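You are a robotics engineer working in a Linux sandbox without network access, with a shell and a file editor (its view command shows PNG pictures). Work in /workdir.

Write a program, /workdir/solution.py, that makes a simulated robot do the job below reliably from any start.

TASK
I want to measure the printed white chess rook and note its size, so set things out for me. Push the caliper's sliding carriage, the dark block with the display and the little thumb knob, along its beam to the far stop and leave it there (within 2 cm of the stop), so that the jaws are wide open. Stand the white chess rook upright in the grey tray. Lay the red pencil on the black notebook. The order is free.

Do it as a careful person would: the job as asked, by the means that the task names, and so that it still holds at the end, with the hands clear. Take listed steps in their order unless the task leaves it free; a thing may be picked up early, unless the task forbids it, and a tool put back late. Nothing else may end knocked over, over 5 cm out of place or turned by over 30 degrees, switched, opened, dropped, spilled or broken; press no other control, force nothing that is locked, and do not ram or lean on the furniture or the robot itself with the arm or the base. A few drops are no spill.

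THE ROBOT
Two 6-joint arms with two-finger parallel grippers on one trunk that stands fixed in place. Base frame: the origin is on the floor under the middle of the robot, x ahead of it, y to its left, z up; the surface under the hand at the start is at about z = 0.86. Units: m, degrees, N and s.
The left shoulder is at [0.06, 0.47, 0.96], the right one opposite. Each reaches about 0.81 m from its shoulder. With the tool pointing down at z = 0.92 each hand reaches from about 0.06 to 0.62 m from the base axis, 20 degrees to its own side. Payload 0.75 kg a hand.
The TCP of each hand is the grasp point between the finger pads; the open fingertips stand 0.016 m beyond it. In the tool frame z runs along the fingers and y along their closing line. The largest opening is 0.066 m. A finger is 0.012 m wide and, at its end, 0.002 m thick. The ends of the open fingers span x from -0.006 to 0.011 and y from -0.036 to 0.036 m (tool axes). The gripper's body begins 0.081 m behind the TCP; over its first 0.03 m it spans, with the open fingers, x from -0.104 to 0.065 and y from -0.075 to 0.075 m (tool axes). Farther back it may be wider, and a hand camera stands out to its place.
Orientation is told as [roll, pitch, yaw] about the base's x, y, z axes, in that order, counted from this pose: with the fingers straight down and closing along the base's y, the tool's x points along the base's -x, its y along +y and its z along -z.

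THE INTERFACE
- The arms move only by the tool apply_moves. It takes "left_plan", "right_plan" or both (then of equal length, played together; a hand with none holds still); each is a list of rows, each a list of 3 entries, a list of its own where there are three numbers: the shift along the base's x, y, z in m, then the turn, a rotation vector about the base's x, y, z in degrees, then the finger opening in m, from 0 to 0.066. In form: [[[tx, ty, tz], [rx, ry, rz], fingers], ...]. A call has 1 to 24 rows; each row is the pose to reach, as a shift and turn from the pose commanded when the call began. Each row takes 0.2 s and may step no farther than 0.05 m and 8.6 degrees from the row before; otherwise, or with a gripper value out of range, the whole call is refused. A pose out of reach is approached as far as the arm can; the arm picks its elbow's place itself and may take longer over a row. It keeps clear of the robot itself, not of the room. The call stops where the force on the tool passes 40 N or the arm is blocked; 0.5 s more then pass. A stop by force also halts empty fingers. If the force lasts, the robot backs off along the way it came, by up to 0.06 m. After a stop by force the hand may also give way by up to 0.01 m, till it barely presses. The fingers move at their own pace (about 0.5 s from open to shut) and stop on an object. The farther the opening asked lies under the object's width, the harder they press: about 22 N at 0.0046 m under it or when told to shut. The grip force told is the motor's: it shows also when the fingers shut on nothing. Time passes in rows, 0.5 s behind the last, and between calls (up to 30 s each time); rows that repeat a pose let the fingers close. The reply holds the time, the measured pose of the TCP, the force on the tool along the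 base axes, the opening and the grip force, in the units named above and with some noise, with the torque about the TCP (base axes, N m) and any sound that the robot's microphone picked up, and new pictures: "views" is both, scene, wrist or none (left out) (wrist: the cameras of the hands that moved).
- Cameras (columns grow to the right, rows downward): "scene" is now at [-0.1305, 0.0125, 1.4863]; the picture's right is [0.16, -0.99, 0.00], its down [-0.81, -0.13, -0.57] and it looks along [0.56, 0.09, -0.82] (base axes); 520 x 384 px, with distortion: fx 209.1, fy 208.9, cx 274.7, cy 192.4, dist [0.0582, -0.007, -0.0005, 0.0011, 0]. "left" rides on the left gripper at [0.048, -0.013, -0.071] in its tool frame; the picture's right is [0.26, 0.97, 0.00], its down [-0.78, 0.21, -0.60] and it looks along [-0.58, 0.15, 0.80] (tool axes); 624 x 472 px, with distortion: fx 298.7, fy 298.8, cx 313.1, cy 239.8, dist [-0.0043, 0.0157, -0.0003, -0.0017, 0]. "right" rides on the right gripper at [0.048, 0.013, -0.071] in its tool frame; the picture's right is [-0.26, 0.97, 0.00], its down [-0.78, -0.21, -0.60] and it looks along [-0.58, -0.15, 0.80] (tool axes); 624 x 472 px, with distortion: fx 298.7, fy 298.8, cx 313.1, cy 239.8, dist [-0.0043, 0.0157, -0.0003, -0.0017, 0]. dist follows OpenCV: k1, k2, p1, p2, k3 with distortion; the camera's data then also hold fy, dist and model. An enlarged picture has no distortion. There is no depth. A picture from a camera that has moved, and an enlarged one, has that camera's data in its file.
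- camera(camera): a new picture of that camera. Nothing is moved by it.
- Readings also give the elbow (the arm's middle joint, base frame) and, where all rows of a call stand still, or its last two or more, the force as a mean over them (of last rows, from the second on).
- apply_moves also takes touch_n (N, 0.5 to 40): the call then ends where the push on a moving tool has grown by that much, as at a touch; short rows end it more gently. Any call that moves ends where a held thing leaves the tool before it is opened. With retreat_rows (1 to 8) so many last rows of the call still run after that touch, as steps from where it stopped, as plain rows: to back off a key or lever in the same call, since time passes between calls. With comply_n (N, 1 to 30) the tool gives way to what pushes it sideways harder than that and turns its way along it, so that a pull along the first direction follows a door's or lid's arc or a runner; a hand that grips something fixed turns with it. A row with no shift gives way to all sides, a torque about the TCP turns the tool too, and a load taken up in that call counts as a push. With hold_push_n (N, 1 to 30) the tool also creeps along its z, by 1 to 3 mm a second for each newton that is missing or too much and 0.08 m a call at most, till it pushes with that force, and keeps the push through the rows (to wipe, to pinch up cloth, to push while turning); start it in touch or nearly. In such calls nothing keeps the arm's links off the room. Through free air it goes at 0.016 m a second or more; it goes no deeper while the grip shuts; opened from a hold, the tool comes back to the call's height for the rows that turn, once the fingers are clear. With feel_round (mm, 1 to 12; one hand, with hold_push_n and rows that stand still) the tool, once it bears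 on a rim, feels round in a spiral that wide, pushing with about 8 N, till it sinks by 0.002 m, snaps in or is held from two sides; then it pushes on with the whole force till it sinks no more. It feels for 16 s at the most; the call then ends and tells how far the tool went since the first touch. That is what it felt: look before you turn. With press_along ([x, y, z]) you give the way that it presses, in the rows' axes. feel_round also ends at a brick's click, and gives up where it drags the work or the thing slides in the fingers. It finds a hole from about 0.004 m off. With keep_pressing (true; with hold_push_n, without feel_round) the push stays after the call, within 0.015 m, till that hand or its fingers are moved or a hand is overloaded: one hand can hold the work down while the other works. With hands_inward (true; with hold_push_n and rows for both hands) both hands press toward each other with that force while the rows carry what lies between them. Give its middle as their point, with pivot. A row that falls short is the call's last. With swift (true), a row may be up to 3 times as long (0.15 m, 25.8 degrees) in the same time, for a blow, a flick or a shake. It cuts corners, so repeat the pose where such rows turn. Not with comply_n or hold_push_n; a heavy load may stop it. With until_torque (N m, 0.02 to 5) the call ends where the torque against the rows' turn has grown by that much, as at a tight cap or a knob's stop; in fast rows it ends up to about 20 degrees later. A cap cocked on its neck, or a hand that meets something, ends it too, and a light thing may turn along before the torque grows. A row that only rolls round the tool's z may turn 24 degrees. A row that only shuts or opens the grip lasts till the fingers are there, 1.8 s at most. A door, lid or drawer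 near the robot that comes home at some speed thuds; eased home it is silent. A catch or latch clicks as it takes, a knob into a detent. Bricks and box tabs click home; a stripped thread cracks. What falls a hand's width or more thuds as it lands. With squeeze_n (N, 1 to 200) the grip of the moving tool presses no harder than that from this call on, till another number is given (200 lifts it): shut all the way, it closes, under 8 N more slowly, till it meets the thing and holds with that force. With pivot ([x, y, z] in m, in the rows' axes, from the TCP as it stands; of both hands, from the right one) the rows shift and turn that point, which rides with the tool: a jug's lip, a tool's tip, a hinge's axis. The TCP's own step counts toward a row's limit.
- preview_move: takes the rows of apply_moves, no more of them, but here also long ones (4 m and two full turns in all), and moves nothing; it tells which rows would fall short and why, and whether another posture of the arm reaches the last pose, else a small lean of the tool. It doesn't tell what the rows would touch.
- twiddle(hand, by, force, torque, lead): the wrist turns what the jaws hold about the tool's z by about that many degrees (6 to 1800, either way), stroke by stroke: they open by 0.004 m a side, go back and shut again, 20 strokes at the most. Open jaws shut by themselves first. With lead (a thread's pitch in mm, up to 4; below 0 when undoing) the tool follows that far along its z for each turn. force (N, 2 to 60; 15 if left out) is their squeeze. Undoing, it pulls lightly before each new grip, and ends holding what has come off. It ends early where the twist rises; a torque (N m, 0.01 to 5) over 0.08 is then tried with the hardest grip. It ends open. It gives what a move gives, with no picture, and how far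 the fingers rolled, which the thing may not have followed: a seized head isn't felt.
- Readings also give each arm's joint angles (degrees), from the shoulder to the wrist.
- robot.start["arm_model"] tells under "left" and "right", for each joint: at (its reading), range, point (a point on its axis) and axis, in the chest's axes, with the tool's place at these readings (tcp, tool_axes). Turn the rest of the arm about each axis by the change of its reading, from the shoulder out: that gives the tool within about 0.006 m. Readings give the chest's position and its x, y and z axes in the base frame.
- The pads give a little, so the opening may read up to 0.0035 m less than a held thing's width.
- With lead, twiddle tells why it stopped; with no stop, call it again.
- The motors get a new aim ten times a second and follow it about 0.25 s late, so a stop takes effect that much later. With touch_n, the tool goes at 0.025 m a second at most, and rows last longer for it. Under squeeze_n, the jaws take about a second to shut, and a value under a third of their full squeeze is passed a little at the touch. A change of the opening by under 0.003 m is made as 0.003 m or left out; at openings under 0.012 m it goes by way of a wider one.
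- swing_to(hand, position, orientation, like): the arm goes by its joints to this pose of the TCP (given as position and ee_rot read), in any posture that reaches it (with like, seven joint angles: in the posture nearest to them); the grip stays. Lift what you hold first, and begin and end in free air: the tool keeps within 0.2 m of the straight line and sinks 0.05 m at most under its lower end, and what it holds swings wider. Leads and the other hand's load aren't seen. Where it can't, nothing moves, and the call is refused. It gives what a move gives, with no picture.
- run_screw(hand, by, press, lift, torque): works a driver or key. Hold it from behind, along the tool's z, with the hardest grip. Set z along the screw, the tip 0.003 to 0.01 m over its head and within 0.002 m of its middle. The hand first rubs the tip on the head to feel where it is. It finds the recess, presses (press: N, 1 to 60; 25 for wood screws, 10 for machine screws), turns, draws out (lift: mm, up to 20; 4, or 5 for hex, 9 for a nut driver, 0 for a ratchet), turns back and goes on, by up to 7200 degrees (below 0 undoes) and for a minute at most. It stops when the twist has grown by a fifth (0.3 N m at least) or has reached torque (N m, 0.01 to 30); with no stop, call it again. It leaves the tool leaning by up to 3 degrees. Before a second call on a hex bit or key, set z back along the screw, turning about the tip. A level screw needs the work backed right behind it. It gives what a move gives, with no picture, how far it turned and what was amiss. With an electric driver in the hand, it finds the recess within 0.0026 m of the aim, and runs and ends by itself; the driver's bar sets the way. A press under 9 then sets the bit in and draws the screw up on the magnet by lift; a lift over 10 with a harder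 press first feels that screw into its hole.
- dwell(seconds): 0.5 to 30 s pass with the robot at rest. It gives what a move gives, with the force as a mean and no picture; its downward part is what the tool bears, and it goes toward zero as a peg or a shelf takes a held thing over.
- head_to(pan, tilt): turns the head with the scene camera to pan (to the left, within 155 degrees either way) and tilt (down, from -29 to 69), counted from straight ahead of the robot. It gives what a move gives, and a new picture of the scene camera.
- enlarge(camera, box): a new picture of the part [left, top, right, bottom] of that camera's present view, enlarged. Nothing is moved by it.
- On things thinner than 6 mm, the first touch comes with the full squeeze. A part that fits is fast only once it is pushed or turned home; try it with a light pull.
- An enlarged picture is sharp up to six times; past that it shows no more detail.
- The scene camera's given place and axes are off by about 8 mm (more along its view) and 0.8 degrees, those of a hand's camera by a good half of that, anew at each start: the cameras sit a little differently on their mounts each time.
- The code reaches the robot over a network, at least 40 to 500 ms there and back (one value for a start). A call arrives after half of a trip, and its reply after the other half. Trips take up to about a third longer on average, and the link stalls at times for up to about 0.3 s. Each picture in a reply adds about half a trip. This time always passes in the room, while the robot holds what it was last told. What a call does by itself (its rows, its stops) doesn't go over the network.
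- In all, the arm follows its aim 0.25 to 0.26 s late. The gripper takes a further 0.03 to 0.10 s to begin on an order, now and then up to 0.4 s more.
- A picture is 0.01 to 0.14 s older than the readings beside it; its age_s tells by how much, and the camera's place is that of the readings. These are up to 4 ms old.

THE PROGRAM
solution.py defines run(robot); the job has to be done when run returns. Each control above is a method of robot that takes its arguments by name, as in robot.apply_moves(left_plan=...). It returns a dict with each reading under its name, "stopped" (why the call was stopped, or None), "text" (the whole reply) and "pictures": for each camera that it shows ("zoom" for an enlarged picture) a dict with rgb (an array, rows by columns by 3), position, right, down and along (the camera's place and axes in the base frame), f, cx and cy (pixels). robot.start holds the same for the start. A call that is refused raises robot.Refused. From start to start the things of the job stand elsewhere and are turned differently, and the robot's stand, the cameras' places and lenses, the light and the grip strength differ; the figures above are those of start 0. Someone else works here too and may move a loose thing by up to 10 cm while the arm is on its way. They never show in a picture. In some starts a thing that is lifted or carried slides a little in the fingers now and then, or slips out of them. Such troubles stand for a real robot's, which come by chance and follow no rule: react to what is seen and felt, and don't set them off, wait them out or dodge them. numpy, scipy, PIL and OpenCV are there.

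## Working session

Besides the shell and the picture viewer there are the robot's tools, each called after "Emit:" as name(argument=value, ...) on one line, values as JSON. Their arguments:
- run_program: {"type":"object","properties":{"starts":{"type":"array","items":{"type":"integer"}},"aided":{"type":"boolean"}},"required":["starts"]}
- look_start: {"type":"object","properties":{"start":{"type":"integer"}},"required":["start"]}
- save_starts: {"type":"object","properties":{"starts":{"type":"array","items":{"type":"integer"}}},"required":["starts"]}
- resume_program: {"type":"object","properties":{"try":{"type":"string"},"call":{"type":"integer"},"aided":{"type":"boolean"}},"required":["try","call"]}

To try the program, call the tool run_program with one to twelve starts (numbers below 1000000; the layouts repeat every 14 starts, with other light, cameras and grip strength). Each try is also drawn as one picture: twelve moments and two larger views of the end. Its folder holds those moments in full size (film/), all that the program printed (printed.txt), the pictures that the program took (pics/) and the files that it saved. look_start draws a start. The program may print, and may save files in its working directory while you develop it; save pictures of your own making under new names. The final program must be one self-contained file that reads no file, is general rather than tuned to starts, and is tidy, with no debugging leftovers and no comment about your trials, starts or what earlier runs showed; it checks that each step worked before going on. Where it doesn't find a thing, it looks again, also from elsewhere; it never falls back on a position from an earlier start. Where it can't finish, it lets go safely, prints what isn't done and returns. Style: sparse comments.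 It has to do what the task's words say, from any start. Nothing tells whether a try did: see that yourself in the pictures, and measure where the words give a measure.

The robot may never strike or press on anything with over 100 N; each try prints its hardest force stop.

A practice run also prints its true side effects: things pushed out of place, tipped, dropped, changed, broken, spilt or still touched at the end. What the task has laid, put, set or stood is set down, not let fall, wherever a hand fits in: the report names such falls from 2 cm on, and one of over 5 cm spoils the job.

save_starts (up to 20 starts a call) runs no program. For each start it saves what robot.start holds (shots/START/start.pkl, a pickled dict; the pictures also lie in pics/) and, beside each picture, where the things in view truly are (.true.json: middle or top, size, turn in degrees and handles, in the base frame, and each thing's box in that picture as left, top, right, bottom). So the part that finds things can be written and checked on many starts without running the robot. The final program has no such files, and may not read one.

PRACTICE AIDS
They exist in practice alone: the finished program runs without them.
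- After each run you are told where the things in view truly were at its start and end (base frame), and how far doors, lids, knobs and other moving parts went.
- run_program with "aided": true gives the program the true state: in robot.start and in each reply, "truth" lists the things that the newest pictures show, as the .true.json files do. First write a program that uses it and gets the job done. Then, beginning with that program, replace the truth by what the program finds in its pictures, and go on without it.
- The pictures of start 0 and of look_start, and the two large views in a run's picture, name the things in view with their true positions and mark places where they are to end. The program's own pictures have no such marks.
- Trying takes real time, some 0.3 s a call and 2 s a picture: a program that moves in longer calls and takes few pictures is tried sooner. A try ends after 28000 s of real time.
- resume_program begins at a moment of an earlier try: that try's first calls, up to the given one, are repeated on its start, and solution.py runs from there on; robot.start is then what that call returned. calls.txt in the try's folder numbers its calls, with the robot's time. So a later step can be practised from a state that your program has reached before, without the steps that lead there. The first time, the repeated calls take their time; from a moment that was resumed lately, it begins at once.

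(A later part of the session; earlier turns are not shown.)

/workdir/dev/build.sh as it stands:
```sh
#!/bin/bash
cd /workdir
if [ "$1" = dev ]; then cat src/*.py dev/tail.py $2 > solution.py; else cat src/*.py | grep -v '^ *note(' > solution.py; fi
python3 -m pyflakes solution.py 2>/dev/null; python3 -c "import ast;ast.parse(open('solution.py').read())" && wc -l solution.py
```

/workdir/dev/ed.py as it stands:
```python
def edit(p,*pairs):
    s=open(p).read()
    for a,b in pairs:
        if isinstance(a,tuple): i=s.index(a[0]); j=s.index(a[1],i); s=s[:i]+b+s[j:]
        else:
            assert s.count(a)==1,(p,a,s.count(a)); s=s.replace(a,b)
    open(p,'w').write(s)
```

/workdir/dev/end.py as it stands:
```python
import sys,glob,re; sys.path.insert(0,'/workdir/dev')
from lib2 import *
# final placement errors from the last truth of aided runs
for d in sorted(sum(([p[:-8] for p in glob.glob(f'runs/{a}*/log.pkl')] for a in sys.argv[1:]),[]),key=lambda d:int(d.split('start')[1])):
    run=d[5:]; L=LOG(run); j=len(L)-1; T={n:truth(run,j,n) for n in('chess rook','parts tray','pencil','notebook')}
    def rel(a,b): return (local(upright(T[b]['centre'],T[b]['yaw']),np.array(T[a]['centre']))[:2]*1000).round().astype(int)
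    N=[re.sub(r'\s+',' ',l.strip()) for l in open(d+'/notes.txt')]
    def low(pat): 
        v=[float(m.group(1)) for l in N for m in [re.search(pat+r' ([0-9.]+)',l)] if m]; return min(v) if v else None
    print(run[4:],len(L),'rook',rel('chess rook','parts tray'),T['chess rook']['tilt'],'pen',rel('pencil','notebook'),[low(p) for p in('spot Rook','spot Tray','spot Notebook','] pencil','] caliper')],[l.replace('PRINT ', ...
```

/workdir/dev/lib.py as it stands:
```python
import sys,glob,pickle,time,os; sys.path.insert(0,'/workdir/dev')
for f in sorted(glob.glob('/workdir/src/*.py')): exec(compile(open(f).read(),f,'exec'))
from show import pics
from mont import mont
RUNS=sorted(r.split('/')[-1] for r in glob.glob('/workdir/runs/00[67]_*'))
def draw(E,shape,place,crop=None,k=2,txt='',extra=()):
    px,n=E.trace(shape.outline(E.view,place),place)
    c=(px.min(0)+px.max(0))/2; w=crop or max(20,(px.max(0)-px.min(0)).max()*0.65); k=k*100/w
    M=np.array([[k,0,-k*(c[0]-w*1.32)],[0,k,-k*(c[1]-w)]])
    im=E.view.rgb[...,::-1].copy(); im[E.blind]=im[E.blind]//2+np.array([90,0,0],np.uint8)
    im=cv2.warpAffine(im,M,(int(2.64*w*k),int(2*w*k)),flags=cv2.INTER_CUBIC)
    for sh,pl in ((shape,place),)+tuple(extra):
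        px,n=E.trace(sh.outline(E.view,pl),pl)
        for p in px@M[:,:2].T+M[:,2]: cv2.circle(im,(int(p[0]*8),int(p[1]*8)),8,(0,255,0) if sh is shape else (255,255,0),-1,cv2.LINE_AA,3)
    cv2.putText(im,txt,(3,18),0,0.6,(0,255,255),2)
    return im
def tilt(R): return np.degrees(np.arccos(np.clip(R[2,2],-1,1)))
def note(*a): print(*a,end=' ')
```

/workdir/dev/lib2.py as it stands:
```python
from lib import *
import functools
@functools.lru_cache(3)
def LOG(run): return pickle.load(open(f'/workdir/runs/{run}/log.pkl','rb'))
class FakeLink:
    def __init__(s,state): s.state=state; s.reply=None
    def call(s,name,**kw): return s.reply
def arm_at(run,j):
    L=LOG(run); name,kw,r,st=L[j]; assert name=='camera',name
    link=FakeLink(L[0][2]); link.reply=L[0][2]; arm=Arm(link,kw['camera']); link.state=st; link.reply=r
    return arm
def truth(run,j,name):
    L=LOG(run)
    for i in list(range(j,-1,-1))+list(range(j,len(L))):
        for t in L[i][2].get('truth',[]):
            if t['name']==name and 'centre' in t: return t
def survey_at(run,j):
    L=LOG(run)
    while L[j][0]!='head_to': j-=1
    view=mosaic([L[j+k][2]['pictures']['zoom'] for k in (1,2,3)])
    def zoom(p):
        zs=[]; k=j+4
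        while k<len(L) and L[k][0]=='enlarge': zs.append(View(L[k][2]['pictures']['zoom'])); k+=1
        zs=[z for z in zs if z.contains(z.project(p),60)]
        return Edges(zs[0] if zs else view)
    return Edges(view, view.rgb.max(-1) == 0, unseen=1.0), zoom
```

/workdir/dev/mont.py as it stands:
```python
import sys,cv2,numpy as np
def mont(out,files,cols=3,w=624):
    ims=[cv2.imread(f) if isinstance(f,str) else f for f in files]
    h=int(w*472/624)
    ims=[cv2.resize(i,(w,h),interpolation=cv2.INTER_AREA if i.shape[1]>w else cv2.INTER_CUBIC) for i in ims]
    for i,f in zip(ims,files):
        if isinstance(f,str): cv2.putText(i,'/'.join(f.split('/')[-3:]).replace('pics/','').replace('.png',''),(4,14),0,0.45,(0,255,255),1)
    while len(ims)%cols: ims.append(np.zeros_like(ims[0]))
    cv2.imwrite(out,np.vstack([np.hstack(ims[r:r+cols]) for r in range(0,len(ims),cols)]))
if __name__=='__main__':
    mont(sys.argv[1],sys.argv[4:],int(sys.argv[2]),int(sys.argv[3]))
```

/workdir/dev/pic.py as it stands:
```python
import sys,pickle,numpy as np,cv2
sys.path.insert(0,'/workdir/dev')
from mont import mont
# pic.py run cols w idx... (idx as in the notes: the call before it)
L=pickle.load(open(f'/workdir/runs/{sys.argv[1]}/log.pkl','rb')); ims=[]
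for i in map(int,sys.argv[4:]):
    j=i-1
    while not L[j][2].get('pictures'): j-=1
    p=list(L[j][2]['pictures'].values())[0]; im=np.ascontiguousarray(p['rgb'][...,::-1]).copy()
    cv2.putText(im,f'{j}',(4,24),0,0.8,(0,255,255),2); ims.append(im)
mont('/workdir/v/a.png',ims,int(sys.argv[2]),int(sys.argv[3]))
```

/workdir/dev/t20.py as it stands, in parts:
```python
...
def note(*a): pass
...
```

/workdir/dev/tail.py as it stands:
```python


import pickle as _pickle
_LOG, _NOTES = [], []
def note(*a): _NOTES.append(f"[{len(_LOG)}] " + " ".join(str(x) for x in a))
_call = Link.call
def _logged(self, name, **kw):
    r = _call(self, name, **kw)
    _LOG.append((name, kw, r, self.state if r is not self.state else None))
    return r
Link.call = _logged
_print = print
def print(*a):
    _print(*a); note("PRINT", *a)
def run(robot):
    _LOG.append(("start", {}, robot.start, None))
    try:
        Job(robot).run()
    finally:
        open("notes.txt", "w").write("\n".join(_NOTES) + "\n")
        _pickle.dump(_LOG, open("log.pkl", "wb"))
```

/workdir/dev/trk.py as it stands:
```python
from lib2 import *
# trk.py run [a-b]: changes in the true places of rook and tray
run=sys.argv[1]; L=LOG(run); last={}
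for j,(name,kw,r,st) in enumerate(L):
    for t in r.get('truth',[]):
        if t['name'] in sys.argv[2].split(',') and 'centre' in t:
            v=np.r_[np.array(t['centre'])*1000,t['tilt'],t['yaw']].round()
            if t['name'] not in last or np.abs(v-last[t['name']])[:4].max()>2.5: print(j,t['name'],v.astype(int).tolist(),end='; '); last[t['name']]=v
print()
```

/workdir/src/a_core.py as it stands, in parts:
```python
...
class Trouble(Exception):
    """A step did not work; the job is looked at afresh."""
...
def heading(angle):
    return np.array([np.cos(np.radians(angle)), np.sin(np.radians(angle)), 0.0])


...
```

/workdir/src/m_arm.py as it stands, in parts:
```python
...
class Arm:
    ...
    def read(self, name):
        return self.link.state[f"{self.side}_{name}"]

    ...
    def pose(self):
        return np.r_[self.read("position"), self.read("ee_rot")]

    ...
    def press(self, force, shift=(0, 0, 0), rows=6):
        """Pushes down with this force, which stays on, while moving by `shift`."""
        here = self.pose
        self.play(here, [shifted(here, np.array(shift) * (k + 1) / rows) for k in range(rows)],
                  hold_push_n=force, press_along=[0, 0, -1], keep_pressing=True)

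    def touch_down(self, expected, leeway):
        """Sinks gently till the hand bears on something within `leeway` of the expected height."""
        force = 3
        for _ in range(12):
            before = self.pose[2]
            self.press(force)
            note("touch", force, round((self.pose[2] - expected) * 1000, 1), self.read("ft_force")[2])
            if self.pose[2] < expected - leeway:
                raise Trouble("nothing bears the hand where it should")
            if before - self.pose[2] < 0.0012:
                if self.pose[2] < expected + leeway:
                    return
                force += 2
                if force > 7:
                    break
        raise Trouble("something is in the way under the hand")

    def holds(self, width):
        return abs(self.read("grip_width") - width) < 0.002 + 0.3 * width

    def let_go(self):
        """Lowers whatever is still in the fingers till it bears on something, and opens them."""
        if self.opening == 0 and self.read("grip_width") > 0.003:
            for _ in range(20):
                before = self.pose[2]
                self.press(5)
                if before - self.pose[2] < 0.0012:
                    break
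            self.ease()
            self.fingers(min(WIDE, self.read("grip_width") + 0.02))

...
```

```bash
cd /workdir && python3 - <<'E'
exec(open('dev/ed.py').read())
edit('src/m_arm.py',
(('''    def touch_down(self''','''    def holds(self'''),
'''    def sink(self, force, lowest=-np.inf):
        """Sinks gently till the hand bears on something; one stall alone may be the joints' friction."""
        stalls = 0
        for _ in range(30):
            before = self.pose[2]
            self.press(force + stalls)
            note("touch", force + stalls, round((self.pose[2] - lowest) * 1000, 1), self.read("ft_force")[2])
            if self.pose[2] < lowest:
                raise Trouble("nothing bears the hand where it should")
            stalls = stalls + 1 if before - self.pose[2] < 0.0012 else 0
            if stalls == 2:
                return

    def touch_down(self, expected, leeway):
        for force in (3, 6):
            self.sink(force, expected - leeway)
            if self.pose[2] < expected + leeway:
                return
        raise Trouble("something is in the way under the hand")

'''),
('''            for _ in range(20):
                before = self.pose[2]
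                self.press(5)
                if before - self.pose[2] < 0.0012:
                    break
''','''            self.sink(4)
'''))
E
dev/build.sh dev
```

```text
1451 solution.py
```

Emit:
run_program(starts=[70,71,72,73,78,81], aided=true)

```text
start 70: the program ran to its end; ended at 231 s after 130 calls; force stops 0; side effects: none; picture: runs/023_start70/film.png
truly, at the start (base frame, m): caliper slider middle [0.323, -0.159, 0.868], slid to 0.0 (shut 0.0, open 0.12); chess rook middle [0.501, 0.023, 0.884], turned 158.0 degrees; parts tray top [0.553, 0.16, 0.864], turned 76.0 degrees; pencil middle [0.265, 0.093, 0.864], turned -138.0 degrees; notebook middle [0.377, 0.451, 0.866], turned 22.0 degrees; caliper middle [0.34, -0.095, 0.862], turned 90.0 degrees; kit cup middle [0.545, 0.47, 0.888], turned 90.0 degrees; soldering iron middle [0.591, 0.3, 0.899], turned -90.0 degrees; corner bracket middle [0.515, -0.08, 0.88], turned 106.0 degrees; parts tray middle [0.553, 0.16, 0.874], turned 76.0 degrees; soldering iron rest middle [0.625, 0.3, 0.883], turned -90.0 degrees; chess pawn middle [0.565, -0.035, 0.882], turned -55.0 degrees; nut cup middle [0.545, 0.58, 0.89], turned 90.0 degrees; bearing drawer middle [0.394, -0.005, 0.715], slid to 0.0 (shut 0.0, open 0.336); tinned lamp board middle [0.565, -0.15, 0.866], turned -86.0 degrees; hand tool drawer middle [0.394, 0.485, 0.715], slid to 0.0 (shut 0.0, open 0.336)
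truly, at the end (base frame, m): caliper slider middle [0.326, -0.034, 0.868], slid to 0.12 (shut 0.0, open 0.12); chess rook middle [0.557, 0.164, 0.888], turned 161.0 degrees; parts tray top [0.553, 0.16, 0.864], turned 76.0 degrees; pencil middle [0.379, 0.455, 0.877], turned -43.0 degrees; notebook middle [0.377, 0.451, 0.866], turned 22.0 degrees; mug middle [0.35, -0.582, 0.907], turned 90.0 degrees; nut cup middle [0.545, 0.58, 0.89], turned 90.0 degrees; screw cup middle [0.545, 0.68, 0.89], turned 90.0 degrees
truly, parts that move: caliper slider slides from 0 (shut) to 120 (open) mm: 0 at the start, 0 to 120 on the way, 120 at the end; bearing drawer slides from 0 (shut) to 336 (open) mm: 0 at the start, 0 to 0 on the way, 0 at the end; hand tool drawer slides from 0 (shut) to 336 (open) mm: 0 at the start, 0 to 0 on the way, 0 at the end; reflow plate power switch turns from 0 (shut) to 44 (open) degrees: -0 at the start, -0 to -0 on the way, -0 at the end; pulley drawer slides from 0 (shut) to 336 (open) mm: 0 at the start, 0 to 0 on the way, 0 at the end; soldering station heat dial turns from 0 (shut) to 120 (open) degrees: 0 at the start, 0 to 0 on the way, 0 at the end; soldering station power switch turns from 0 (shut) to 44 (open) degrees: -0 at the start, -0 to -0 on the way, -0 at the end; fume extractor fan turns from 0 (shut) to 360 (open) degrees: 0 at the start, 0 to 0 on the way, 0 at the end
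All done.

start 71: the program ran to its end; ended at 278 s after 127 calls; force stops 0; side effects: none; picture: runs/023_start71/film.png
truly, at the start (base frame, m): caliper slider middle [0.323, -0.209, 0.868], slid to 0.0 (shut 0.0, open 0.12); chess rook middle [0.545, -0.023, 0.884], turned 47.0 degrees; parts tray top [0.49, 0.173, 0.864], turned 1.0 degrees; pencil middle [0.34, 0.063, 0.864], turned -68.0 degrees; notebook middle [0.341, 0.45, 0.866], turned -140.0 degrees; caliper middle [0.34, -0.145, 0.862], turned 90.0 degrees; parts tray middle [0.49, 0.173, 0.874], turned 1.0 degrees; corner bracket middle [0.515, -0.13, 0.88], turned 106.0 degrees; chess pawn middle [0.565, -0.085, 0.882], turned -55.0 degrees; bearing drawer middle [0.394, -0.055, 0.715], slid to 0.0 (shut 0.0, open 0.336); tinned lamp board middle [0.565, -0.2, 0.866], turned -86.0 degrees; soldering iron middle [0.591, 0.25, 0.899], turned -90.0 degrees; soldering iron rest middle [0.625, 0.25, 0.883], turned -90.0 degrees; kit cup middle [0.545, 0.42, 0.888], turned 90.0 degrees; pasted sensor board middle [0.565, -0.3, 0.866], turned -96.0 degrees
truly, at the end (base frame, m): caliper slider middle [0.324, -0.086, 0.868], slid to 0.12 (shut 0.0, open 0.12); chess rook middle [0.492, 0.174, 0.888], turned 145.0 degrees; parts tray top [0.49, 0.173, 0.864], turned 1.0 degrees; pencil middle [0.333, 0.453, 0.877], turned -25.0 degrees; notebook middle [0.341, 0.45, 0.866], turned -140.0 degrees; mug middle [0.35, -0.632, 0.907], turned 90.0 degrees; screw cup middle [0.545, 0.63, 0.89], turned 90.0 degrees; nut cup middle [0.545, 0.53, 0.89], turned 90.0 degrees
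truly, parts that move: caliper slider slides from 0 (shut) to 120 (open) mm: 0 at the start, 0 to 120 on the way, 120 at the end; bearing drawer slides from 0 (shut) to 336 (open) mm: 0 at the start, 0 to 0 on the way, 0 at the end; reflow plate power switch turns from 0 (shut) to 44 (open) degrees: -0 at the start, -0 to -0 on the way, -0 at the end; pulley drawer slides from 0 (shut) to 336 (open) mm: 0 at the start, 0 to 0 on the way, 0 at the end; soldering station heat dial turns from 0 (shut) to 120 (open) degrees: 0 at the start, 0 to 0 on the way, 0 at the end; soldering station power switch turns from 0 (shut) to 44 (open) degrees: -0 at the start, -0 to -0 on the way, -0 at the end; hand tool drawer slides from 0 (shut) to 336 (open) mm: 0 at the start, 0 to 0 on the way, 0 at the end
All done.

start 72: the program ran to its end; ended at 226 s after 130 calls; force stops 0; side effects: none; picture: runs/023_start72/film.png
truly, at the start (base frame, m): caliper slider middle [0.373, -0.259, 0.868], slid to 0.0 (shut 0.0, open 0.12); chess rook middle [0.519, -0.071, 0.884], turned -147.0 degrees; parts tray top [0.636, 0.074, 0.864], turned 158.0 degrees; pencil middle [0.429, 0.05, 0.864], turned 76.0 degrees; notebook middle [0.408, 0.282, 0.866], turned 114.0 degrees; caliper middle [0.39, -0.195, 0.862], turned 90.0 degrees; corner bracket middle [0.565, -0.18, 0.88], turned 106.0 degrees; chess pawn middle [0.615, -0.135, 0.882], turned -55.0 degrees; tinned lamp board middle [0.615, -0.25, 0.866], turned -86.0 degrees; bearing drawer middle [0.444, -0.105, 0.715], slid to 0.0 (shut 0.0, open 0.336); parts tray middle [0.636, 0.074, 0.874], turned 158.0 degrees; pasted sensor board middle [0.615, -0.35, 0.866], turned -96.0 degrees; soldering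 iron middle [0.641, 0.2, 0.899], turned -90.0 degrees; soldering iron rest middle [0.675, 0.2, 0.883], turned -90.0 degrees
truly, at the end (base frame, m): caliper slider middle [0.375, -0.135, 0.868], slid to 0.12 (shut 0.0, open 0.12); chess rook middle [0.634, 0.075, 0.888], turned -131.0 degrees; parts tray top [0.636, 0.074, 0.864], turned 158.0 degrees; pencil middle [0.392, 0.276, 0.877], turned 178.0 degrees; notebook middle [0.408, 0.278, 0.866], turned 114.0 degrees; mug middle [0.4, -0.682, 0.907], turned 90.0 degrees
truly, parts that move: caliper slider slides from 0 (shut) to 120 (open) mm: 0 at the start, 0 to 120 on the way, 120 at the end; bearing drawer slides from 0 (shut) to 336 (open) mm: 0 at the start, 0 to 0 on the way, 0 at the end; reflow plate power switch turns from 0 (shut) to 44 (open) degrees: -0 at the start, -0 to -0 on the way, -0 at the end; pulley drawer slides from 0 (shut) to 336 (open) mm: 0 at the start, 0 to 0 on the way, 0 at the end; nozzle drawer slides from 0 (shut) to 336 (open) mm: 0 at the start, 0 to 0 on the way, 0 at the end; soldering station heat dial turns from 0 (shut) to 120 (open) degrees: 0 at the start, 0 to 0 on the way, 0 at the end; soldering station power switch turns from 0 (shut) to 44 (open) degrees: -0 at the start, -0 to -0 on the way, -0 at the end; hand tool drawer slides from 0 (shut) to 336 (open) mm: 0 at the start, 0 to 0 on the way, 0 at the end
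All done.

start 73: the program ran to its end; ended at 268 s after 141 calls; force stops 0; side effects: none; picture: runs/023_start73/film.png
truly, at the start (base frame, m): caliper slider middle [0.323, -0.209, 0.868], slid to 0.0 (shut 0.0, open 0.12); chess rook middle [0.441, 0.013, 0.884], turned -116.0 degrees; parts tray top [0.502, 0.135, 0.864], turned 109.0 degrees; pencil middle [0.248, 0.061, 0.864], turned -105.0 degrees; notebook middle [0.358, 0.422, 0.866], turned -4.0 degrees; caliper middle [0.34, -0.145, 0.862], turned 90.0 degrees; parts tray middle [0.502, 0.135, 0.874], turned 109.0 degrees; corner bracket middle [0.515, -0.13, 0.88], turned 106.0 degrees; chess pawn middle [0.565, -0.085, 0.882], turned -55.0 degrees; soldering iron middle [0.591, 0.25, 0.899], turned -90.0 degrees; bearing drawer middle [0.394, -0.055, 0.715], slid to 0.0 (shut 0.0, open 0.336); soldering iron rest middle [0.625, 0.25, 0.883], turned -90.0 degrees; tinned lamp board middle [0.565, -0.2, 0.866], turned -86.0 degrees; kit cup middle [0.545, 0.42, 0.888], turned 90.0 degrees; pasted sensor board middle [0.565, -0.3, 0.866], turned -96.0 degrees; soldering station power switch middle [0.717, 0.057, 0.913], turned to -0.0 degrees (shut 0.0, open 44.0)
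truly, at the end (base frame, m): caliper slider middle [0.327, -0.083, 0.868], slid to 0.12 (shut 0.0, open 0.12); chess rook middle [0.505, 0.131, 0.888], turned -140.0 degrees; parts tray top [0.502, 0.135, 0.864], turned 109.0 degrees; pencil middle [0.353, 0.401, 0.877], turned 60.0 degrees; notebook middle [0.358, 0.422, 0.866], turned -4.0 degrees; mug middle [0.35, -0.632, 0.907], turned 90.0 degrees
truly, parts that move: caliper slider slides from 0 (shut) to 120 (open) mm: 0 at the start, 0 to 120 on the way, 120 at the end; bearing drawer slides from 0 (shut) to 336 (open) mm: 0 at the start, 0 to 0 on the way, 0 at the end; soldering station power switch turns from 0 (shut) to 44 (open) degrees: -0 at the start, -0 to -0 on the way, -0 at the end; reflow plate power switch turns from 0 (shut) to 44 (open) degrees: -0 at the start, -0 to -0 on the way, -0 at the end; pulley drawer slides from 0 (shut) to 336 (open) mm: 0 at the start, 0 to 0 on the way, 0 at the end; soldering station heat dial turns from 0 (shut) to 120 (open) degrees: 0 at the start, 0 to 0 on the way, 0 at the end; hand tool drawer slides from 0 (shut) to 336 (open) mm: 0 at the start, 0 to 0 on the way, 0 at the end
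Looking again: the rook is no longer where it was.
All done.

start 78: the program ran to its end; ended at 255 s after 124 calls; force stops 0; side effects: none; picture: runs/023_start78/film.png
truly, at the start (base frame, m): caliper slider middle [0.323, -0.309, 0.868], slid to 0.0 (shut 0.0, open 0.12); chess rook middle [0.457, -0.238, 0.884], turned 104.0 degrees; parts tray top [0.594, 0.004, 0.864], turned -44.0 degrees; pencil middle [0.439, 0.011, 0.864], turned 113.0 degrees; notebook middle [0.34, 0.382, 0.866], turned -135.0 degrees; caliper middle [0.34, -0.245, 0.862], turned 90.0 degrees; corner bracket middle [0.515, -0.23, 0.88], turned 106.0 degrees; chess pawn middle [0.565, -0.185, 0.882], turned -55.0 degrees; parts tray middle [0.594, 0.004, 0.874], turned -44.0 degrees; tinned lamp board middle [0.565, -0.3, 0.866], turned -86.0 degrees; soldering iron middle [0.591, 0.15, 0.899], turned -90.0 degrees; soldering iron rest middle [0.625, 0.15, 0.883], turned -90.0 degrees; kit cup middle [0.545, 0.32, 0.888], turned 90.0 degrees; bearing drawer middle [0.394, -0.155, 0.715], slid to 0.0 (shut 0.0, open 0.336); pasted sensor board middle [0.565, -0.4, 0.866], turned -96.0 degrees
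truly, at the end (base frame, m): caliper slider middle [0.325, -0.181, 0.868], slid to 0.12 (shut 0.0, open 0.12); chess rook middle [0.597, 0.01, 0.888], turned 163.0 degrees; parts tray top [0.594, 0.004, 0.864], turned -44.0 degrees; pencil middle [0.345, 0.382, 0.877], turned 160.0 degrees; notebook middle [0.34, 0.382, 0.866], turned -135.0 degrees; mug middle [0.35, -0.732, 0.907], turned 90.0 degrees; screw cup middle [0.545, 0.53, 0.89], turned 90.0 degrees
truly, parts that move: caliper slider slides from 0 (shut) to 120 (open) mm: 0 at the start, 0 to 120 on the way, 120 at the end; bearing drawer slides from 0 (shut) to 336 (open) mm: 0 at the start, 0 to 0 on the way, 0 at the end; reflow plate power switch turns from 0 (shut) to 44 (open) degrees: -0 at the start, -0 to -0 on the way, -0 at the end; pulley drawer slides from 0 (shut) to 336 (open) mm: 0 at the start, 0 to 0 on the way, 0 at the end; soldering station heat dial turns from 0 (shut) to 120 (open) degrees: 0 at the start, 0 to 0 on the way, 0 at the end; soldering station power switch turns from 0 (shut) to 44 (open) degrees: -0 at the start, -0 to -0 on the way, -0 at the end; hand tool drawer slides from 0 (shut) to 336 (open) mm: 0 at the start, 0 to 0 on the way, 0 at the end
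All done.

start 81: the program ran to its end; ended at 237 s after 126 calls; force stops 0; side effects: none; picture: runs/023_start81/film.png
truly, at the start (base frame, m): caliper slider middle [0.323, -0.159, 0.868], slid to 0.0 (shut 0.0, open 0.12); chess rook middle [0.418, 0.08, 0.884], turned 30.0 degrees; parts tray top [0.596, 0.196, 0.864], turned -168.0 degrees; pencil middle [0.3, 0.125, 0.864], turned 21.0 degrees; notebook middle [0.302, 0.375, 0.866], turned 50.0 degrees; caliper middle [0.34, -0.095, 0.862], turned 90.0 degrees; kit cup middle [0.545, 0.47, 0.888], turned 90.0 degrees; soldering iron middle [0.591, 0.3, 0.899], turned -90.0 degrees; soldering iron rest middle [0.625, 0.3, 0.883], turned -90.0 degrees; corner bracket middle [0.515, -0.08, 0.88], turned 106.0 degrees; parts tray middle [0.596, 0.196, 0.874], turned -168.0 degrees; nut cup middle [0.545, 0.58, 0.89], turned 90.0 degrees; chess pawn middle [0.565, -0.035, 0.882], turned -55.0 degrees; solder reel middle [0.695, 0.43, 0.874], turned 90.0 degrees; bearing drawer middle [0.394, -0.005, 0.715], slid to 0.0 (shut 0.0, open 0.336); tinned lamp board middle [0.565, -0.15, 0.866], turned -86.0 degrees
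truly, at the end (base frame, m): caliper slider middle [0.323, -0.036, 0.868], slid to 0.12 (shut 0.0, open 0.12); chess rook middle [0.6, 0.197, 0.888], turned 103.0 degrees; parts tray top [0.596, 0.196, 0.864], turned -168.0 degrees; pencil middle [0.306, 0.38, 0.877], turned 165.0 degrees; notebook middle [0.302, 0.375, 0.866], turned 50.0 degrees; mug middle [0.35, -0.582, 0.907], turned 90.0 degrees; nut cup middle [0.545, 0.58, 0.89], turned 90.0 degrees; screw cup middle [0.545, 0.68, 0.89], turned 90.0 degrees
truly, parts that move: caliper slider slides from 0 (shut) to 120 (open) mm: 0 at the start, 0 to 120 on the way, 120 at the end; bearing drawer slides from 0 (shut) to 336 (open) mm: 0 at the start, 0 to 0 on the way, 0 at the end; reflow plate power switch turns from 0 (shut) to 44 (open) degrees: -0 at the start, -0 to -0 on the way, -0 at the end; pulley drawer slides from 0 (shut) to 336 (open) mm: 0 at the start, 0 to 0 on the way, 0 at the end; soldering station heat dial turns from 0 (shut) to 120 (open) degrees: 0 at the start, 0 to 0 on the way, 0 at the end; soldering station power switch turns from 0 (shut) to 44 (open) degrees: -0 at the start, -0 to -0 on the way, -0 at the end; hand tool drawer slides from 0 (shut) to 336 (open) mm: 0 at the start, 0 to 0 on the way, 0 at the end
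All done.
```

```bash
cd /workdir; python3 dev/end.py 023; for s in 70 71 72 73 78 81; do grep -E 'touch|grip|release' runs/023_start$s/notes.txt | awk '{if($2=="touch") printf "%s:%.1f(%s) ",$3,$4-18,$5; else printf "%s %s | ",$2,$3}'; echo; done; grep -A30 'plan left (' runs/023_start73/notes.txt | grep -E 'plan|end|pencil|Notebook' | head; python3 dev/trk.py 023_start73 'pencil' | tail -12
```

```text
start70 131 rook [ 5 -3] 0 pen [3 3] [0.76, 0.75, 0.59, 0.81, 0.77] []
start71 128 rook [2 1] 0 pen [ 4 -7] [0.79, 0.66, 0.55, 0.74, 0.76] []
start72 131 rook [2 0] 0 pen [ 5 15] [0.7, 0.54, 0.56, 0.85, 0.77] []
start73 142 rook [-5 -2] 0 pen [ -4 -21] [0.07, 0.63, 0.58, 0.81, 0.74] ['[63] the rook is no longer where it was.']
start78 125 rook [-2  6] 0 pen [-4  4] [0.73, 0.59, 0.55, 0.77, 0.74] []
start81 127 rook [-4  0] 0 pen [6 0] [0.73, 0.72, 0.67, 0.82, 0.77] []
3:-5.7(6.4) 3:-8.4(8.8) 3:-8.4(7.4) 4:-8.4(8.6) 3:-7.4(6.5) 3:-8.8(6.4) 3:-8.8(8.8) 4:-8.8(9.7) grip 0.0228 | 3:-0.1(10.6) 3:-0.1(7.6) 4:-0.3(8.4) release 0.0225 | 3:5.1(6.0) 3:-0.1(6.9) 3:0.0(8.0) 4:-0.1(8.6) grip 0.006 | 3:4.7(6.6) 3:-2.2(8.5) 3:-2.7(5.6) 4:-2.6(9.6) release 0.0054 | 
3:-6.0(6.4) 3:-8.9(10.1) 3:-8.9(8.6) 4:-8.9(9.7) 3:-5.8(6.2) 3:-6.9(6.4) 4:-6.9(10.9) grip 0.023 | 3:-0.5(10.9) 3:-0.6(7.8) 4:-0.7(9.7) release 0.0223 | 3:1.0(8.5) 3:1.0(8.1) 4:1.0(8.8) grip 0.0058 | 3:4.5(6.4) 3:1.0(11.0) 3:1.0(10.6) 4:1.0(10.5) release 0.0054 | 
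3:-6.3(7.3) 3:-8.8(9.0) 3:-8.7(9.2) 4:-8.7(9.8) 3:-3.9(6.0) 3:-6.6(9.0) 3:-6.6(8.9) 4:-6.6(10.3) grip 0.023 | 3:2.5(9.6) 3:2.4(8.1) 4:2.4(8.4) release 0.023 | 3:5.5(14.4) 3:5.5(13.4) 4:5.6(12.4) grip 0.0054 | 3:8.2(9.0) 3:7.4(10.2) 4:2.8(8.3) 3:2.2(8.8) 4:1.9(8.5) release 0.0054 | 
3:-6.4(6.5) 3:-13.1(5.2) 3:-14.6(6.0) 3:-14.6(6.2) 4:-14.6(6.0) 3:-5.4(5.9) 3:-13.0(12.8) 3:-12.9(11.9) 4:-12.9(11.4) 3:3.9(5.6) 3:1.6(6.9) 3:1.6(8.5) 4:1.6(7.4) grip 0.0061 | 3:6.9(6.6) 3:2.2(7.7) 3:-1.6(12.1) 3:-1.7(10.8) 4:-1.7(10.9) release 0.0055 | grip 0.0236 | 3:4.0(9.5) 3:4.0(6.7) 4:4.0(9.4) release 0.0236 | 
3:-3.8(7.6) 3:-11.0(6.7) 3:-13.0(9.4) 3:-13.0(10.5) 4:-12.9(10.3) 3:-6.3(7.2) 3:-13.4(7.1) 3:-13.9(7.9) 4:-13.9(11.8) grip 0.0235 | 3:1.1(5.7) 4:1.1(7.2) release 0.0233 | 3:2.3(5.6) 3:-3.4(7.6) 3:-3.4(8.4) 4:-3.4(9.4) grip 0.0061 | 3:5.8(8.0) 3:2.3(7.9) 3:1.7(10.8) 4:1.7(10.6) release 0.0055 | 
3:-4.6(7.1) 3:-9.5(8.7) 3:-9.6(7.7) 4:-9.6(10.4) 3:-4.7(6.2) 3:-5.5(6.0) 4:-5.5(7.5) grip 0.021 | 3:0.1(11.1) 3:0.1(10.8) 4:0.0(8.6) release 0.021 | 3:5.1(5.2) 3:-1.3(11.3) 3:-1.3(8.8) 4:-1.3(8.8) grip 0.006 | 3:5.7(6.7) 3:-0.6(8.6) 3:-2.1(7.9) 3:-2.1(9.0) 4:-2.2(6.0) release 0.0055 | 
[70] plan left (0, 0) 180 -25 0.048
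[72] spot Notebook 0.86 [  2. -41.   0.]
[75] pencil 0.9 [  5. -33.   0.]
[75] end 0.99 0.005
[77] pencil 0.91 [ 2. -3.  0.]
[77] end 1.0 0.004
[81] pencil 0.81 [-1. -6.  0.]
[92] spot Notebook 0.58 [ -7. -21.   3.]
[109] plan left [-30. -23.] -36.0 0.062
0 pencil [248, 61, 864, 0, -105]; 87 pencil [246, 66, 890, 1, -105]; 88 pencil [249, 60, 912, 2, -105]; 89 pencil [332, 335, 925, 7, 24]; 90 pencil [358, 409, 928, 7, 59]; 92 pencil [360, 400, 915, 4, 61]; 93 pencil [356, 400, 907, 4, 60]; 94 pencil [357, 400, 891, 4, 60]; 95 pencil [357, 400, 885, 4, 60]; 96 pencil [358, 400, 880, 4, 60]; 97 pencil [357, 400, 877, 24, 60]; 101 pencil [353, 401, 877, 0, 60]; 
```

```bash
cd /workdir && cat > dev/t31.py <<'E'
from lib2 import *
import glob,re
np.set_printoptions(suppress=True,linewidth=200)
# final pencil error split: near-fit shift vs. resulting error (base frame, mm)
for d in sorted(glob.glob('/workdir/runs/0[12][0-9]_start*/notes.txt')):
    run=d.split('/')[-2]
    if run[:3] not in('014','019','021','023'): continue
    N=[l for l in open(d) if 'spot Notebook' in l]
    if len(N)<2: continue
    v=[np.array(re.findall(r'-?\d+',l.split('[')[2]),float) for l in N[-2:]]
    L=LOG(run); j=len(L)-1; P=truth(run,j,'pencil'); B=truth(run,j,'notebook')
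    err=(np.array(P['centre'])-B['centre'])[:2]*1000; u=heading(P['yaw'])[:2]; w=heading(P['yaw']+90)[:2]
    print(run,'near',N[-1].split()[3],'shift a/c',round(v[1][:2]@u),round(v[1][:2]@w),'err a/c',round(err@u),round(err@w))
E
python3 dev/t31.py; python3 dev/pic.py 023_start73 3 500 72 81 92
```

```text
014_start16 near 0.6 shift a/c -4 -4 err a/c 19 11
014_start30 near 0.59 shift a/c 5 9 err a/c 17 2
014_start41 near 0.57 shift a/c -3 -3 err a/c -6 4
014_start42 near 0.59 shift a/c -1 -1 err a/c -2 4
014_start43 near 0.49 shift a/c 17 -9 err a/c -1 0
014_start45 near 0.64 shift a/c 1 -16 err a/c -4 4
014_start46 near 0.66 shift a/c -1 5 err a/c -3 -4
014_start50 near 0.65 shift a/c 1 8 err a/c -5 -3
019_start58 near 0.58 shift a/c 0 3 err a/c 10 4
019_start63 near 0.64 shift a/c 13 7 err a/c -5 -1
019_start64 near 0.64 shift a/c 2 7 err a/c -5 -2
019_start65 near 0.59 shift a/c -13 -7 err a/c 17 4
019_start69 near 0.53 shift a/c -10 1 err a/c 3 3
019_start76 near 0.54 shift a/c -4 -20 err a/c -5 2
021_start109 near 0.72 shift a/c 8 -8 err a/c -4 2
023_start70 near 0.59 shift a/c -2 -2 err a/c -1 4
023_start71 near 0.55 shift a/c 3 -5 err a/c -9 -1
023_start72 near 0.56 shift a/c 4 5 err a/c 16 3
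023_start73 near 0.58 shift a/c -22 -4 err a/c -21 -6
023_start78 near 0.55 shift a/c -3 11 err a/c -5 -2
023_start81 near 0.67 shift a/c 8 2 err a/c -3 -6
```

View /workdir/v/a.png

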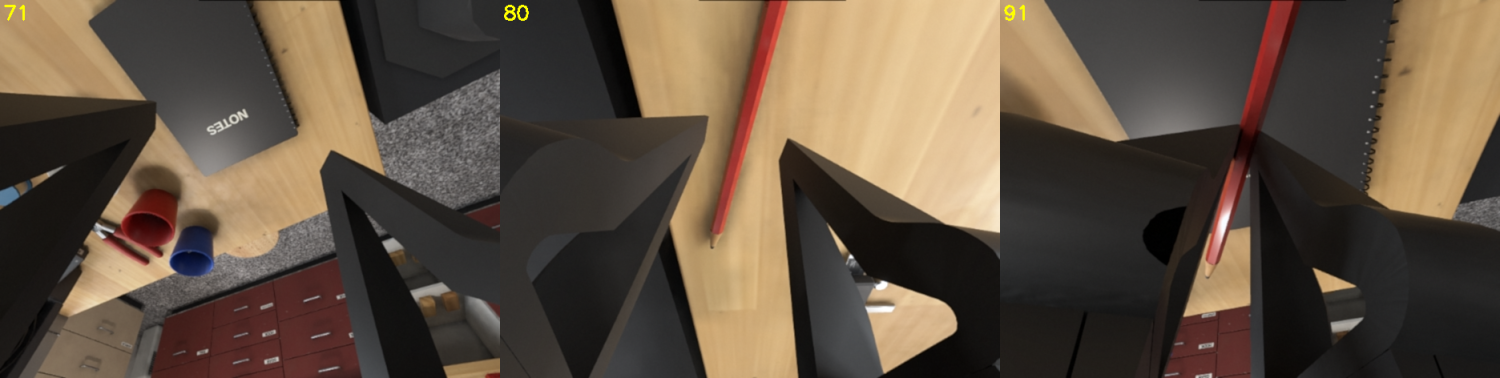

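```bash
cd /workdir && cat dev/slip.py && dev/build.sh dev dev/slip.py
```

```text
# practice only: each thing leaves the fingers once on the way
_play, _left = Arm.play, {}
def _slipping(self, start, poses, **options):
    _play(self, start, poses, **options)
    if self.load == ROOK.width(ROOK.head):
        rng = np.random.default_rng(int(abs(self.link.robot.start["left_position"][0]) * 1e4 + 262))
        _left[self.load] = _left.get(self.load, int(rng.integers(2, 6))) - 1
        if _left[self.load] == 0:
            note("PRINT practice slip", self.load, self.pose.round(3))
            for w in (self.load + 0.012, 0.0):
                self.link.call("apply_moves", **{f"{self.side}_plan": [[[0, 0, 0], [0, 0, 0], w]] * 4})
Arm.play = _slipping
Job.caliper_open = staticmethod(lambda b: True)
Job.TRIES = 6
Job.pencil_on_notebook = staticmethod(lambda b: True)
Job.TRIES = 7
1469 solution.py
```

Emit:
run_program(starts=[57,61,82,83], aided=true)

```text
start 57: the program ran to its end; ended at 238 s after 115 calls; force stops 0; side effects: none; picture: runs/024_start57/film.png
truly, at the start (base frame, m): caliper slider middle [0.323, -0.209, 0.868], slid to 0.0 (shut 0.0, open 0.12); chess rook middle [0.545, -0.023, 0.884], turned 47.0 degrees; parts tray top [0.49, 0.173, 0.864], turned 1.0 degrees; pencil middle [0.34, 0.063, 0.864], turned -68.0 degrees; notebook middle [0.341, 0.45, 0.866], turned -140.0 degrees; caliper middle [0.34, -0.145, 0.862], turned 90.0 degrees; corner bracket middle [0.515, -0.13, 0.88], turned 106.0 degrees; chess pawn middle [0.565, -0.085, 0.882], turned -55.0 degrees; parts tray middle [0.49, 0.173, 0.874], turned 1.0 degrees; bearing drawer middle [0.394, -0.055, 0.715], slid to 0.0 (shut 0.0, open 0.336);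 tinned lamp board middle [0.565, -0.2, 0.866], turned -86.0 degrees; pasted sensor board middle [0.565, -0.3, 0.866], turned -96.0 degrees; soldering iron middle [0.591, 0.25, 0.899], turned -90.0 degrees; kit cup middle [0.545, 0.42, 0.888], turned 90.0 degrees; soldering iron rest middle [0.625, 0.25, 0.883], turned -90.0 degrees
truly, at the end (base frame, m): caliper slider middle [0.323, -0.209, 0.868], slid to 0.0 (shut 0.0, open 0.12); chess rook middle [0.494, 0.171, 0.888], turned 156.0 degrees; parts tray top [0.494, 0.168, 0.864], turned 3.0 degrees; pencil middle [0.34, 0.063, 0.864], turned -68.0 degrees; notebook middle [0.341, 0.45, 0.866], turned -140.0 degrees; mug middle [0.35, -0.632, 0.907], turned 90.0 degrees; screw cup middle [0.545, 0.63, 0.89], turned 90.0 degrees
truly, parts that move: caliper slider slides from 0 (shut) to 120 (open) mm: 0 at the start, 0 to 0 on the way, 0 at the end; bearing drawer slides from 0 (shut) to 336 (open) mm: 0 at the start, 0 to 0 on the way, 0 at the end; soldering station power switch turns from 0 (shut) to 44 (open) degrees: -0 at the start, -0 to -0 on the way, -0 at the end; soldering station heat dial turns from 0 (shut) to 120 (open) degrees: 0 at the start, 0 to 0 on the way, 0 at the end; reflow plate power switch turns from 0 (shut) to 44 (open) degrees: -0 at the start, -0 to -0 on the way, -0 at the end; hand tool drawer slides from 0 (shut) to 336 (open) mm: 0 at the start, 0 to 0 on the way, 0 at the end
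Looking again: the rook has left the fingers.
All done.

start 61: the program ran to its end; ended at 419 s after 193 calls; force stops 0; side effects: none; picture: runs/024_start61/film.png
truly, at the start (base frame, m): caliper slider middle [0.323, -0.209, 0.868], slid to 0.0 (shut 0.0, open 0.12); chess rook middle [0.407, -0.031, 0.884], turned -48.0 degrees; parts tray top [0.582, 0.075, 0.864], turned -99.0 degrees; pencil middle [0.423, 0.145, 0.864], turned -63.0 degrees; notebook middle [0.379, 0.492, 0.866], turned 176.0 degrees; caliper middle [0.34, -0.145, 0.862], turned 90.0 degrees; corner bracket middle [0.515, -0.13, 0.88], turned 106.0 degrees; soldering iron middle [0.591, 0.25, 0.899], turned -90.0 degrees; parts tray middle [0.582, 0.075, 0.874], turned -99.0 degrees; kit cup middle [0.545, 0.42, 0.888], turned 90.0 degrees; soldering iron rest middle [0.625, 0.25, 0.883], turned -90.0 degrees; chess pawn middle [0.565, -0.085, 0.882], turned -55.0 degrees; bearing drawer middle [0.394, -0.055, 0.715], slid to 0.0 (shut 0.0, open 0.336); tinned lamp board middle [0.565, -0.2, 0.866], turned -86.0 degrees; pasted sensor board middle [0.565, -0.3, 0.866], turned -96.0 degrees; nut cup middle [0.545, 0.53, 0.89], turned 90.0 degrees
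truly, at the end (base frame, m): caliper slider middle [0.323, -0.209, 0.868], slid to 0.0 (shut 0.0, open 0.12); chess rook middle [0.563, 0.073, 0.888], turned 88.0 degrees; parts tray top [0.557, 0.075, 0.864], turned -86.0 degrees; pencil middle [0.423, 0.145, 0.864], turned -63.0 degrees; notebook middle [0.379, 0.492, 0.866], turned 176.0 degrees; mug middle [0.35, -0.632, 0.907], turned 90.0 degrees
truly, parts that move: caliper slider slides from 0 (shut) to 120 (open) mm: 0 at the start, 0 to 0 on the way, 0 at the end; bearing drawer slides from 0 (shut) to 336 (open) mm: 0 at the start, 0 to 0 on the way, 0 at the end; soldering station power switch turns from 0 (shut) to 44 (open) degrees: -0 at the start, -0 to -0 on the way, -0 at the end; soldering station heat dial turns from 0 (shut) to 120 (open) degrees: 0 at the start, 0 to 0 on the way, 0 at the end; reflow plate power switch turns from 0 (shut) to 44 (open) degrees: -0 at the start, -0 to -0 on the way, -0 at the end; pulley drawer slides from 0 (shut) to 336 (open) mm: 0 at the start, 0 to 0 on the way, 0 at the end
Looking again: the rook has left the fingers.
Looking again: something is in the way under the hand.
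Looking again: the rook is no longer where it was.
Looking again: the rook has left the fingers.
All done.

start 82: the program ran to its end; ended at 473 s after 213 calls; force stops 0; side effects: none; picture: runs/024_start82/film.png
truly, at the start (base frame, m): caliper slider middle [0.323, -0.209, 0.868], slid to 0.0 (shut 0.0, open 0.12); chess rook middle [0.403, -0.036, 0.884], turned 162.0 degrees; parts tray top [0.561, 0.02, 0.864], turned -1.0 degrees; pencil middle [0.301, 0.158, 0.864], turned 20.0 degrees; notebook middle [0.274, 0.361, 0.866], turned 166.0 degrees; caliper middle [0.34, -0.145, 0.862], turned 90.0 degrees; corner bracket middle [0.515, -0.13, 0.88], turned 106.0 degrees; soldering iron middle [0.591, 0.25, 0.899], turned -90.0 degrees; kit cup middle [0.545, 0.42, 0.888], turned 90.0 degrees; soldering iron rest middle [0.625, 0.25, 0.883], turned -90.0 degrees; chess pawn middle [0.565, -0.085, 0.882], turned -55.0 degrees; parts tray middle [0.561, 0.02, 0.874], turned -1.0 degrees; bearing drawer middle [0.394, -0.055, 0.715], slid to 0.0 (shut 0.0, open 0.336); tinned lamp board middle [0.565, -0.2, 0.866], turned -86.0 degrees; nut cup middle [0.545, 0.53, 0.89], turned 90.0 degrees; hand tool drawer middle [0.394, 0.435, 0.715], slid to 0.0 (shut 0.0, open 0.336)
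truly, at the end (base frame, m): caliper slider middle [0.323, -0.209, 0.868], slid to 0.0 (shut 0.0, open 0.12); chess rook middle [0.551, 0.023, 0.888], turned 103.0 degrees; parts tray top [0.547, 0.023, 0.864], turned -1.0 degrees; pencil middle [0.301, 0.158, 0.864], turned 20.0 degrees; notebook middle [0.274, 0.361, 0.866], turned 166.0 degrees; mug middle [0.35, -0.632, 0.907], turned 90.0 degrees
truly, parts that move: caliper slider slides from 0 (shut) to 120 (open) mm: 0 at the start, 0 to 0 on the way, 0 at the end; bearing drawer slides from 0 (shut) to 336 (open) mm: 0 at the start, 0 to 0 on the way, 0 at the end; hand tool drawer slides from 0 (shut) to 336 (open) mm: 0 at the start, 0 to 0 on the way, 0 at the end; soldering station power switch turns from 0 (shut) to 44 (open) degrees: -0 at the start, -0 to -0 on the way, -0 at the end; soldering station heat dial turns from 0 (shut) to 120 (open) degrees: 0 at the start, 0 to 0 on the way, 0 at the end; reflow plate power switch turns from 0 (shut) to 44 (open) degrees: -0 at the start, -0 to -0 on the way, -0 at the end
Looking again: the rook has left the fingers.
Looking again: something is in the way under the hand.
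Looking again: the rook is no longer where it was.
Looking again: the rook is no longer where it was.
All done.

start 83: the program ran to its end; ended at 422 s after 191 calls; force stops 0; side effects: none; picture: runs/024_start83/film.png
truly, at the start (base frame, m): caliper slider middle [0.323, -0.209, 0.868], slid to 0.0 (shut 0.0, open 0.12); chess rook middle [0.534, -0.009, 0.884], turned 136.0 degrees; parts tray top [0.629, 0.144, 0.864], turned 88.0 degrees; pencil middle [0.263, 0.072, 0.864], turned 85.0 degrees; notebook middle [0.377, 0.368, 0.866], turned -86.0 degrees; caliper middle [0.34, -0.145, 0.862], turned 90.0 degrees; corner bracket middle [0.515, -0.13, 0.88], turned 106.0 degrees; chess pawn middle [0.565, -0.085, 0.882], turned -55.0 degrees; soldering iron middle [0.591, 0.25, 0.899], turned -90.0 degrees; bearing drawer middle [0.394, -0.055, 0.715], slid to 0.0 (shut 0.0, open 0.336); parts tray middle [0.629, 0.144, 0.874], turned 88.0 degrees; soldering iron rest middle [0.625, 0.25, 0.883], turned -90.0 degrees; tinned lamp board middle [0.565, -0.2, 0.866], turned -86.0 degrees; kit cup middle [0.545, 0.42, 0.888], turned 90.0 degrees; pasted sensor board middle [0.565, -0.3, 0.866], turned -96.0 degrees; soldering station power switch middle [0.717, 0.057, 0.913], turned to -0.0 degrees (shut 0.0, open 44.0)
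truly, at the end (base frame, m): caliper slider middle [0.323, -0.209, 0.868], slid to 0.0 (shut 0.0, open 0.12); chess rook middle [0.631, 0.142, 0.888], turned -59.0 degrees; parts tray top [0.629, 0.144, 0.864], turned 88.0 degrees; pencil middle [0.263, 0.072, 0.864], turned 85.0 degrees; notebook middle [0.377, 0.368, 0.866], turned -86.0 degrees; mug middle [0.35, -0.632, 0.907], turned 90.0 degrees
truly, parts that move: caliper slider slides from 0 (shut) to 120 (open) mm: 0 at the start, 0 to 0 on the way, 0 at the end; bearing drawer slides from 0 (shut) to 336 (open) mm: 0 at the start, 0 to 0 on the way, 0 at the end; soldering station power switch turns from 0 (shut) to 44 (open) degrees: -0 at the start, -0 to -0 on the way, -0 at the end; soldering station heat dial turns from 0 (shut) to 120 (open) degrees: 0 at the start, 0 to 0 on the way, 0 at the end; hand tool drawer slides from 0 (shut) to 336 (open) mm: 0 at the start, 0 to 0 on the way, 0 at the end
Looking again: the rook has left the fingers.
Looking again: the rook has left the fingers.
Looking again: the rook has left the fingers.
Looking again: the rook is no longer where it was.
All done.
```

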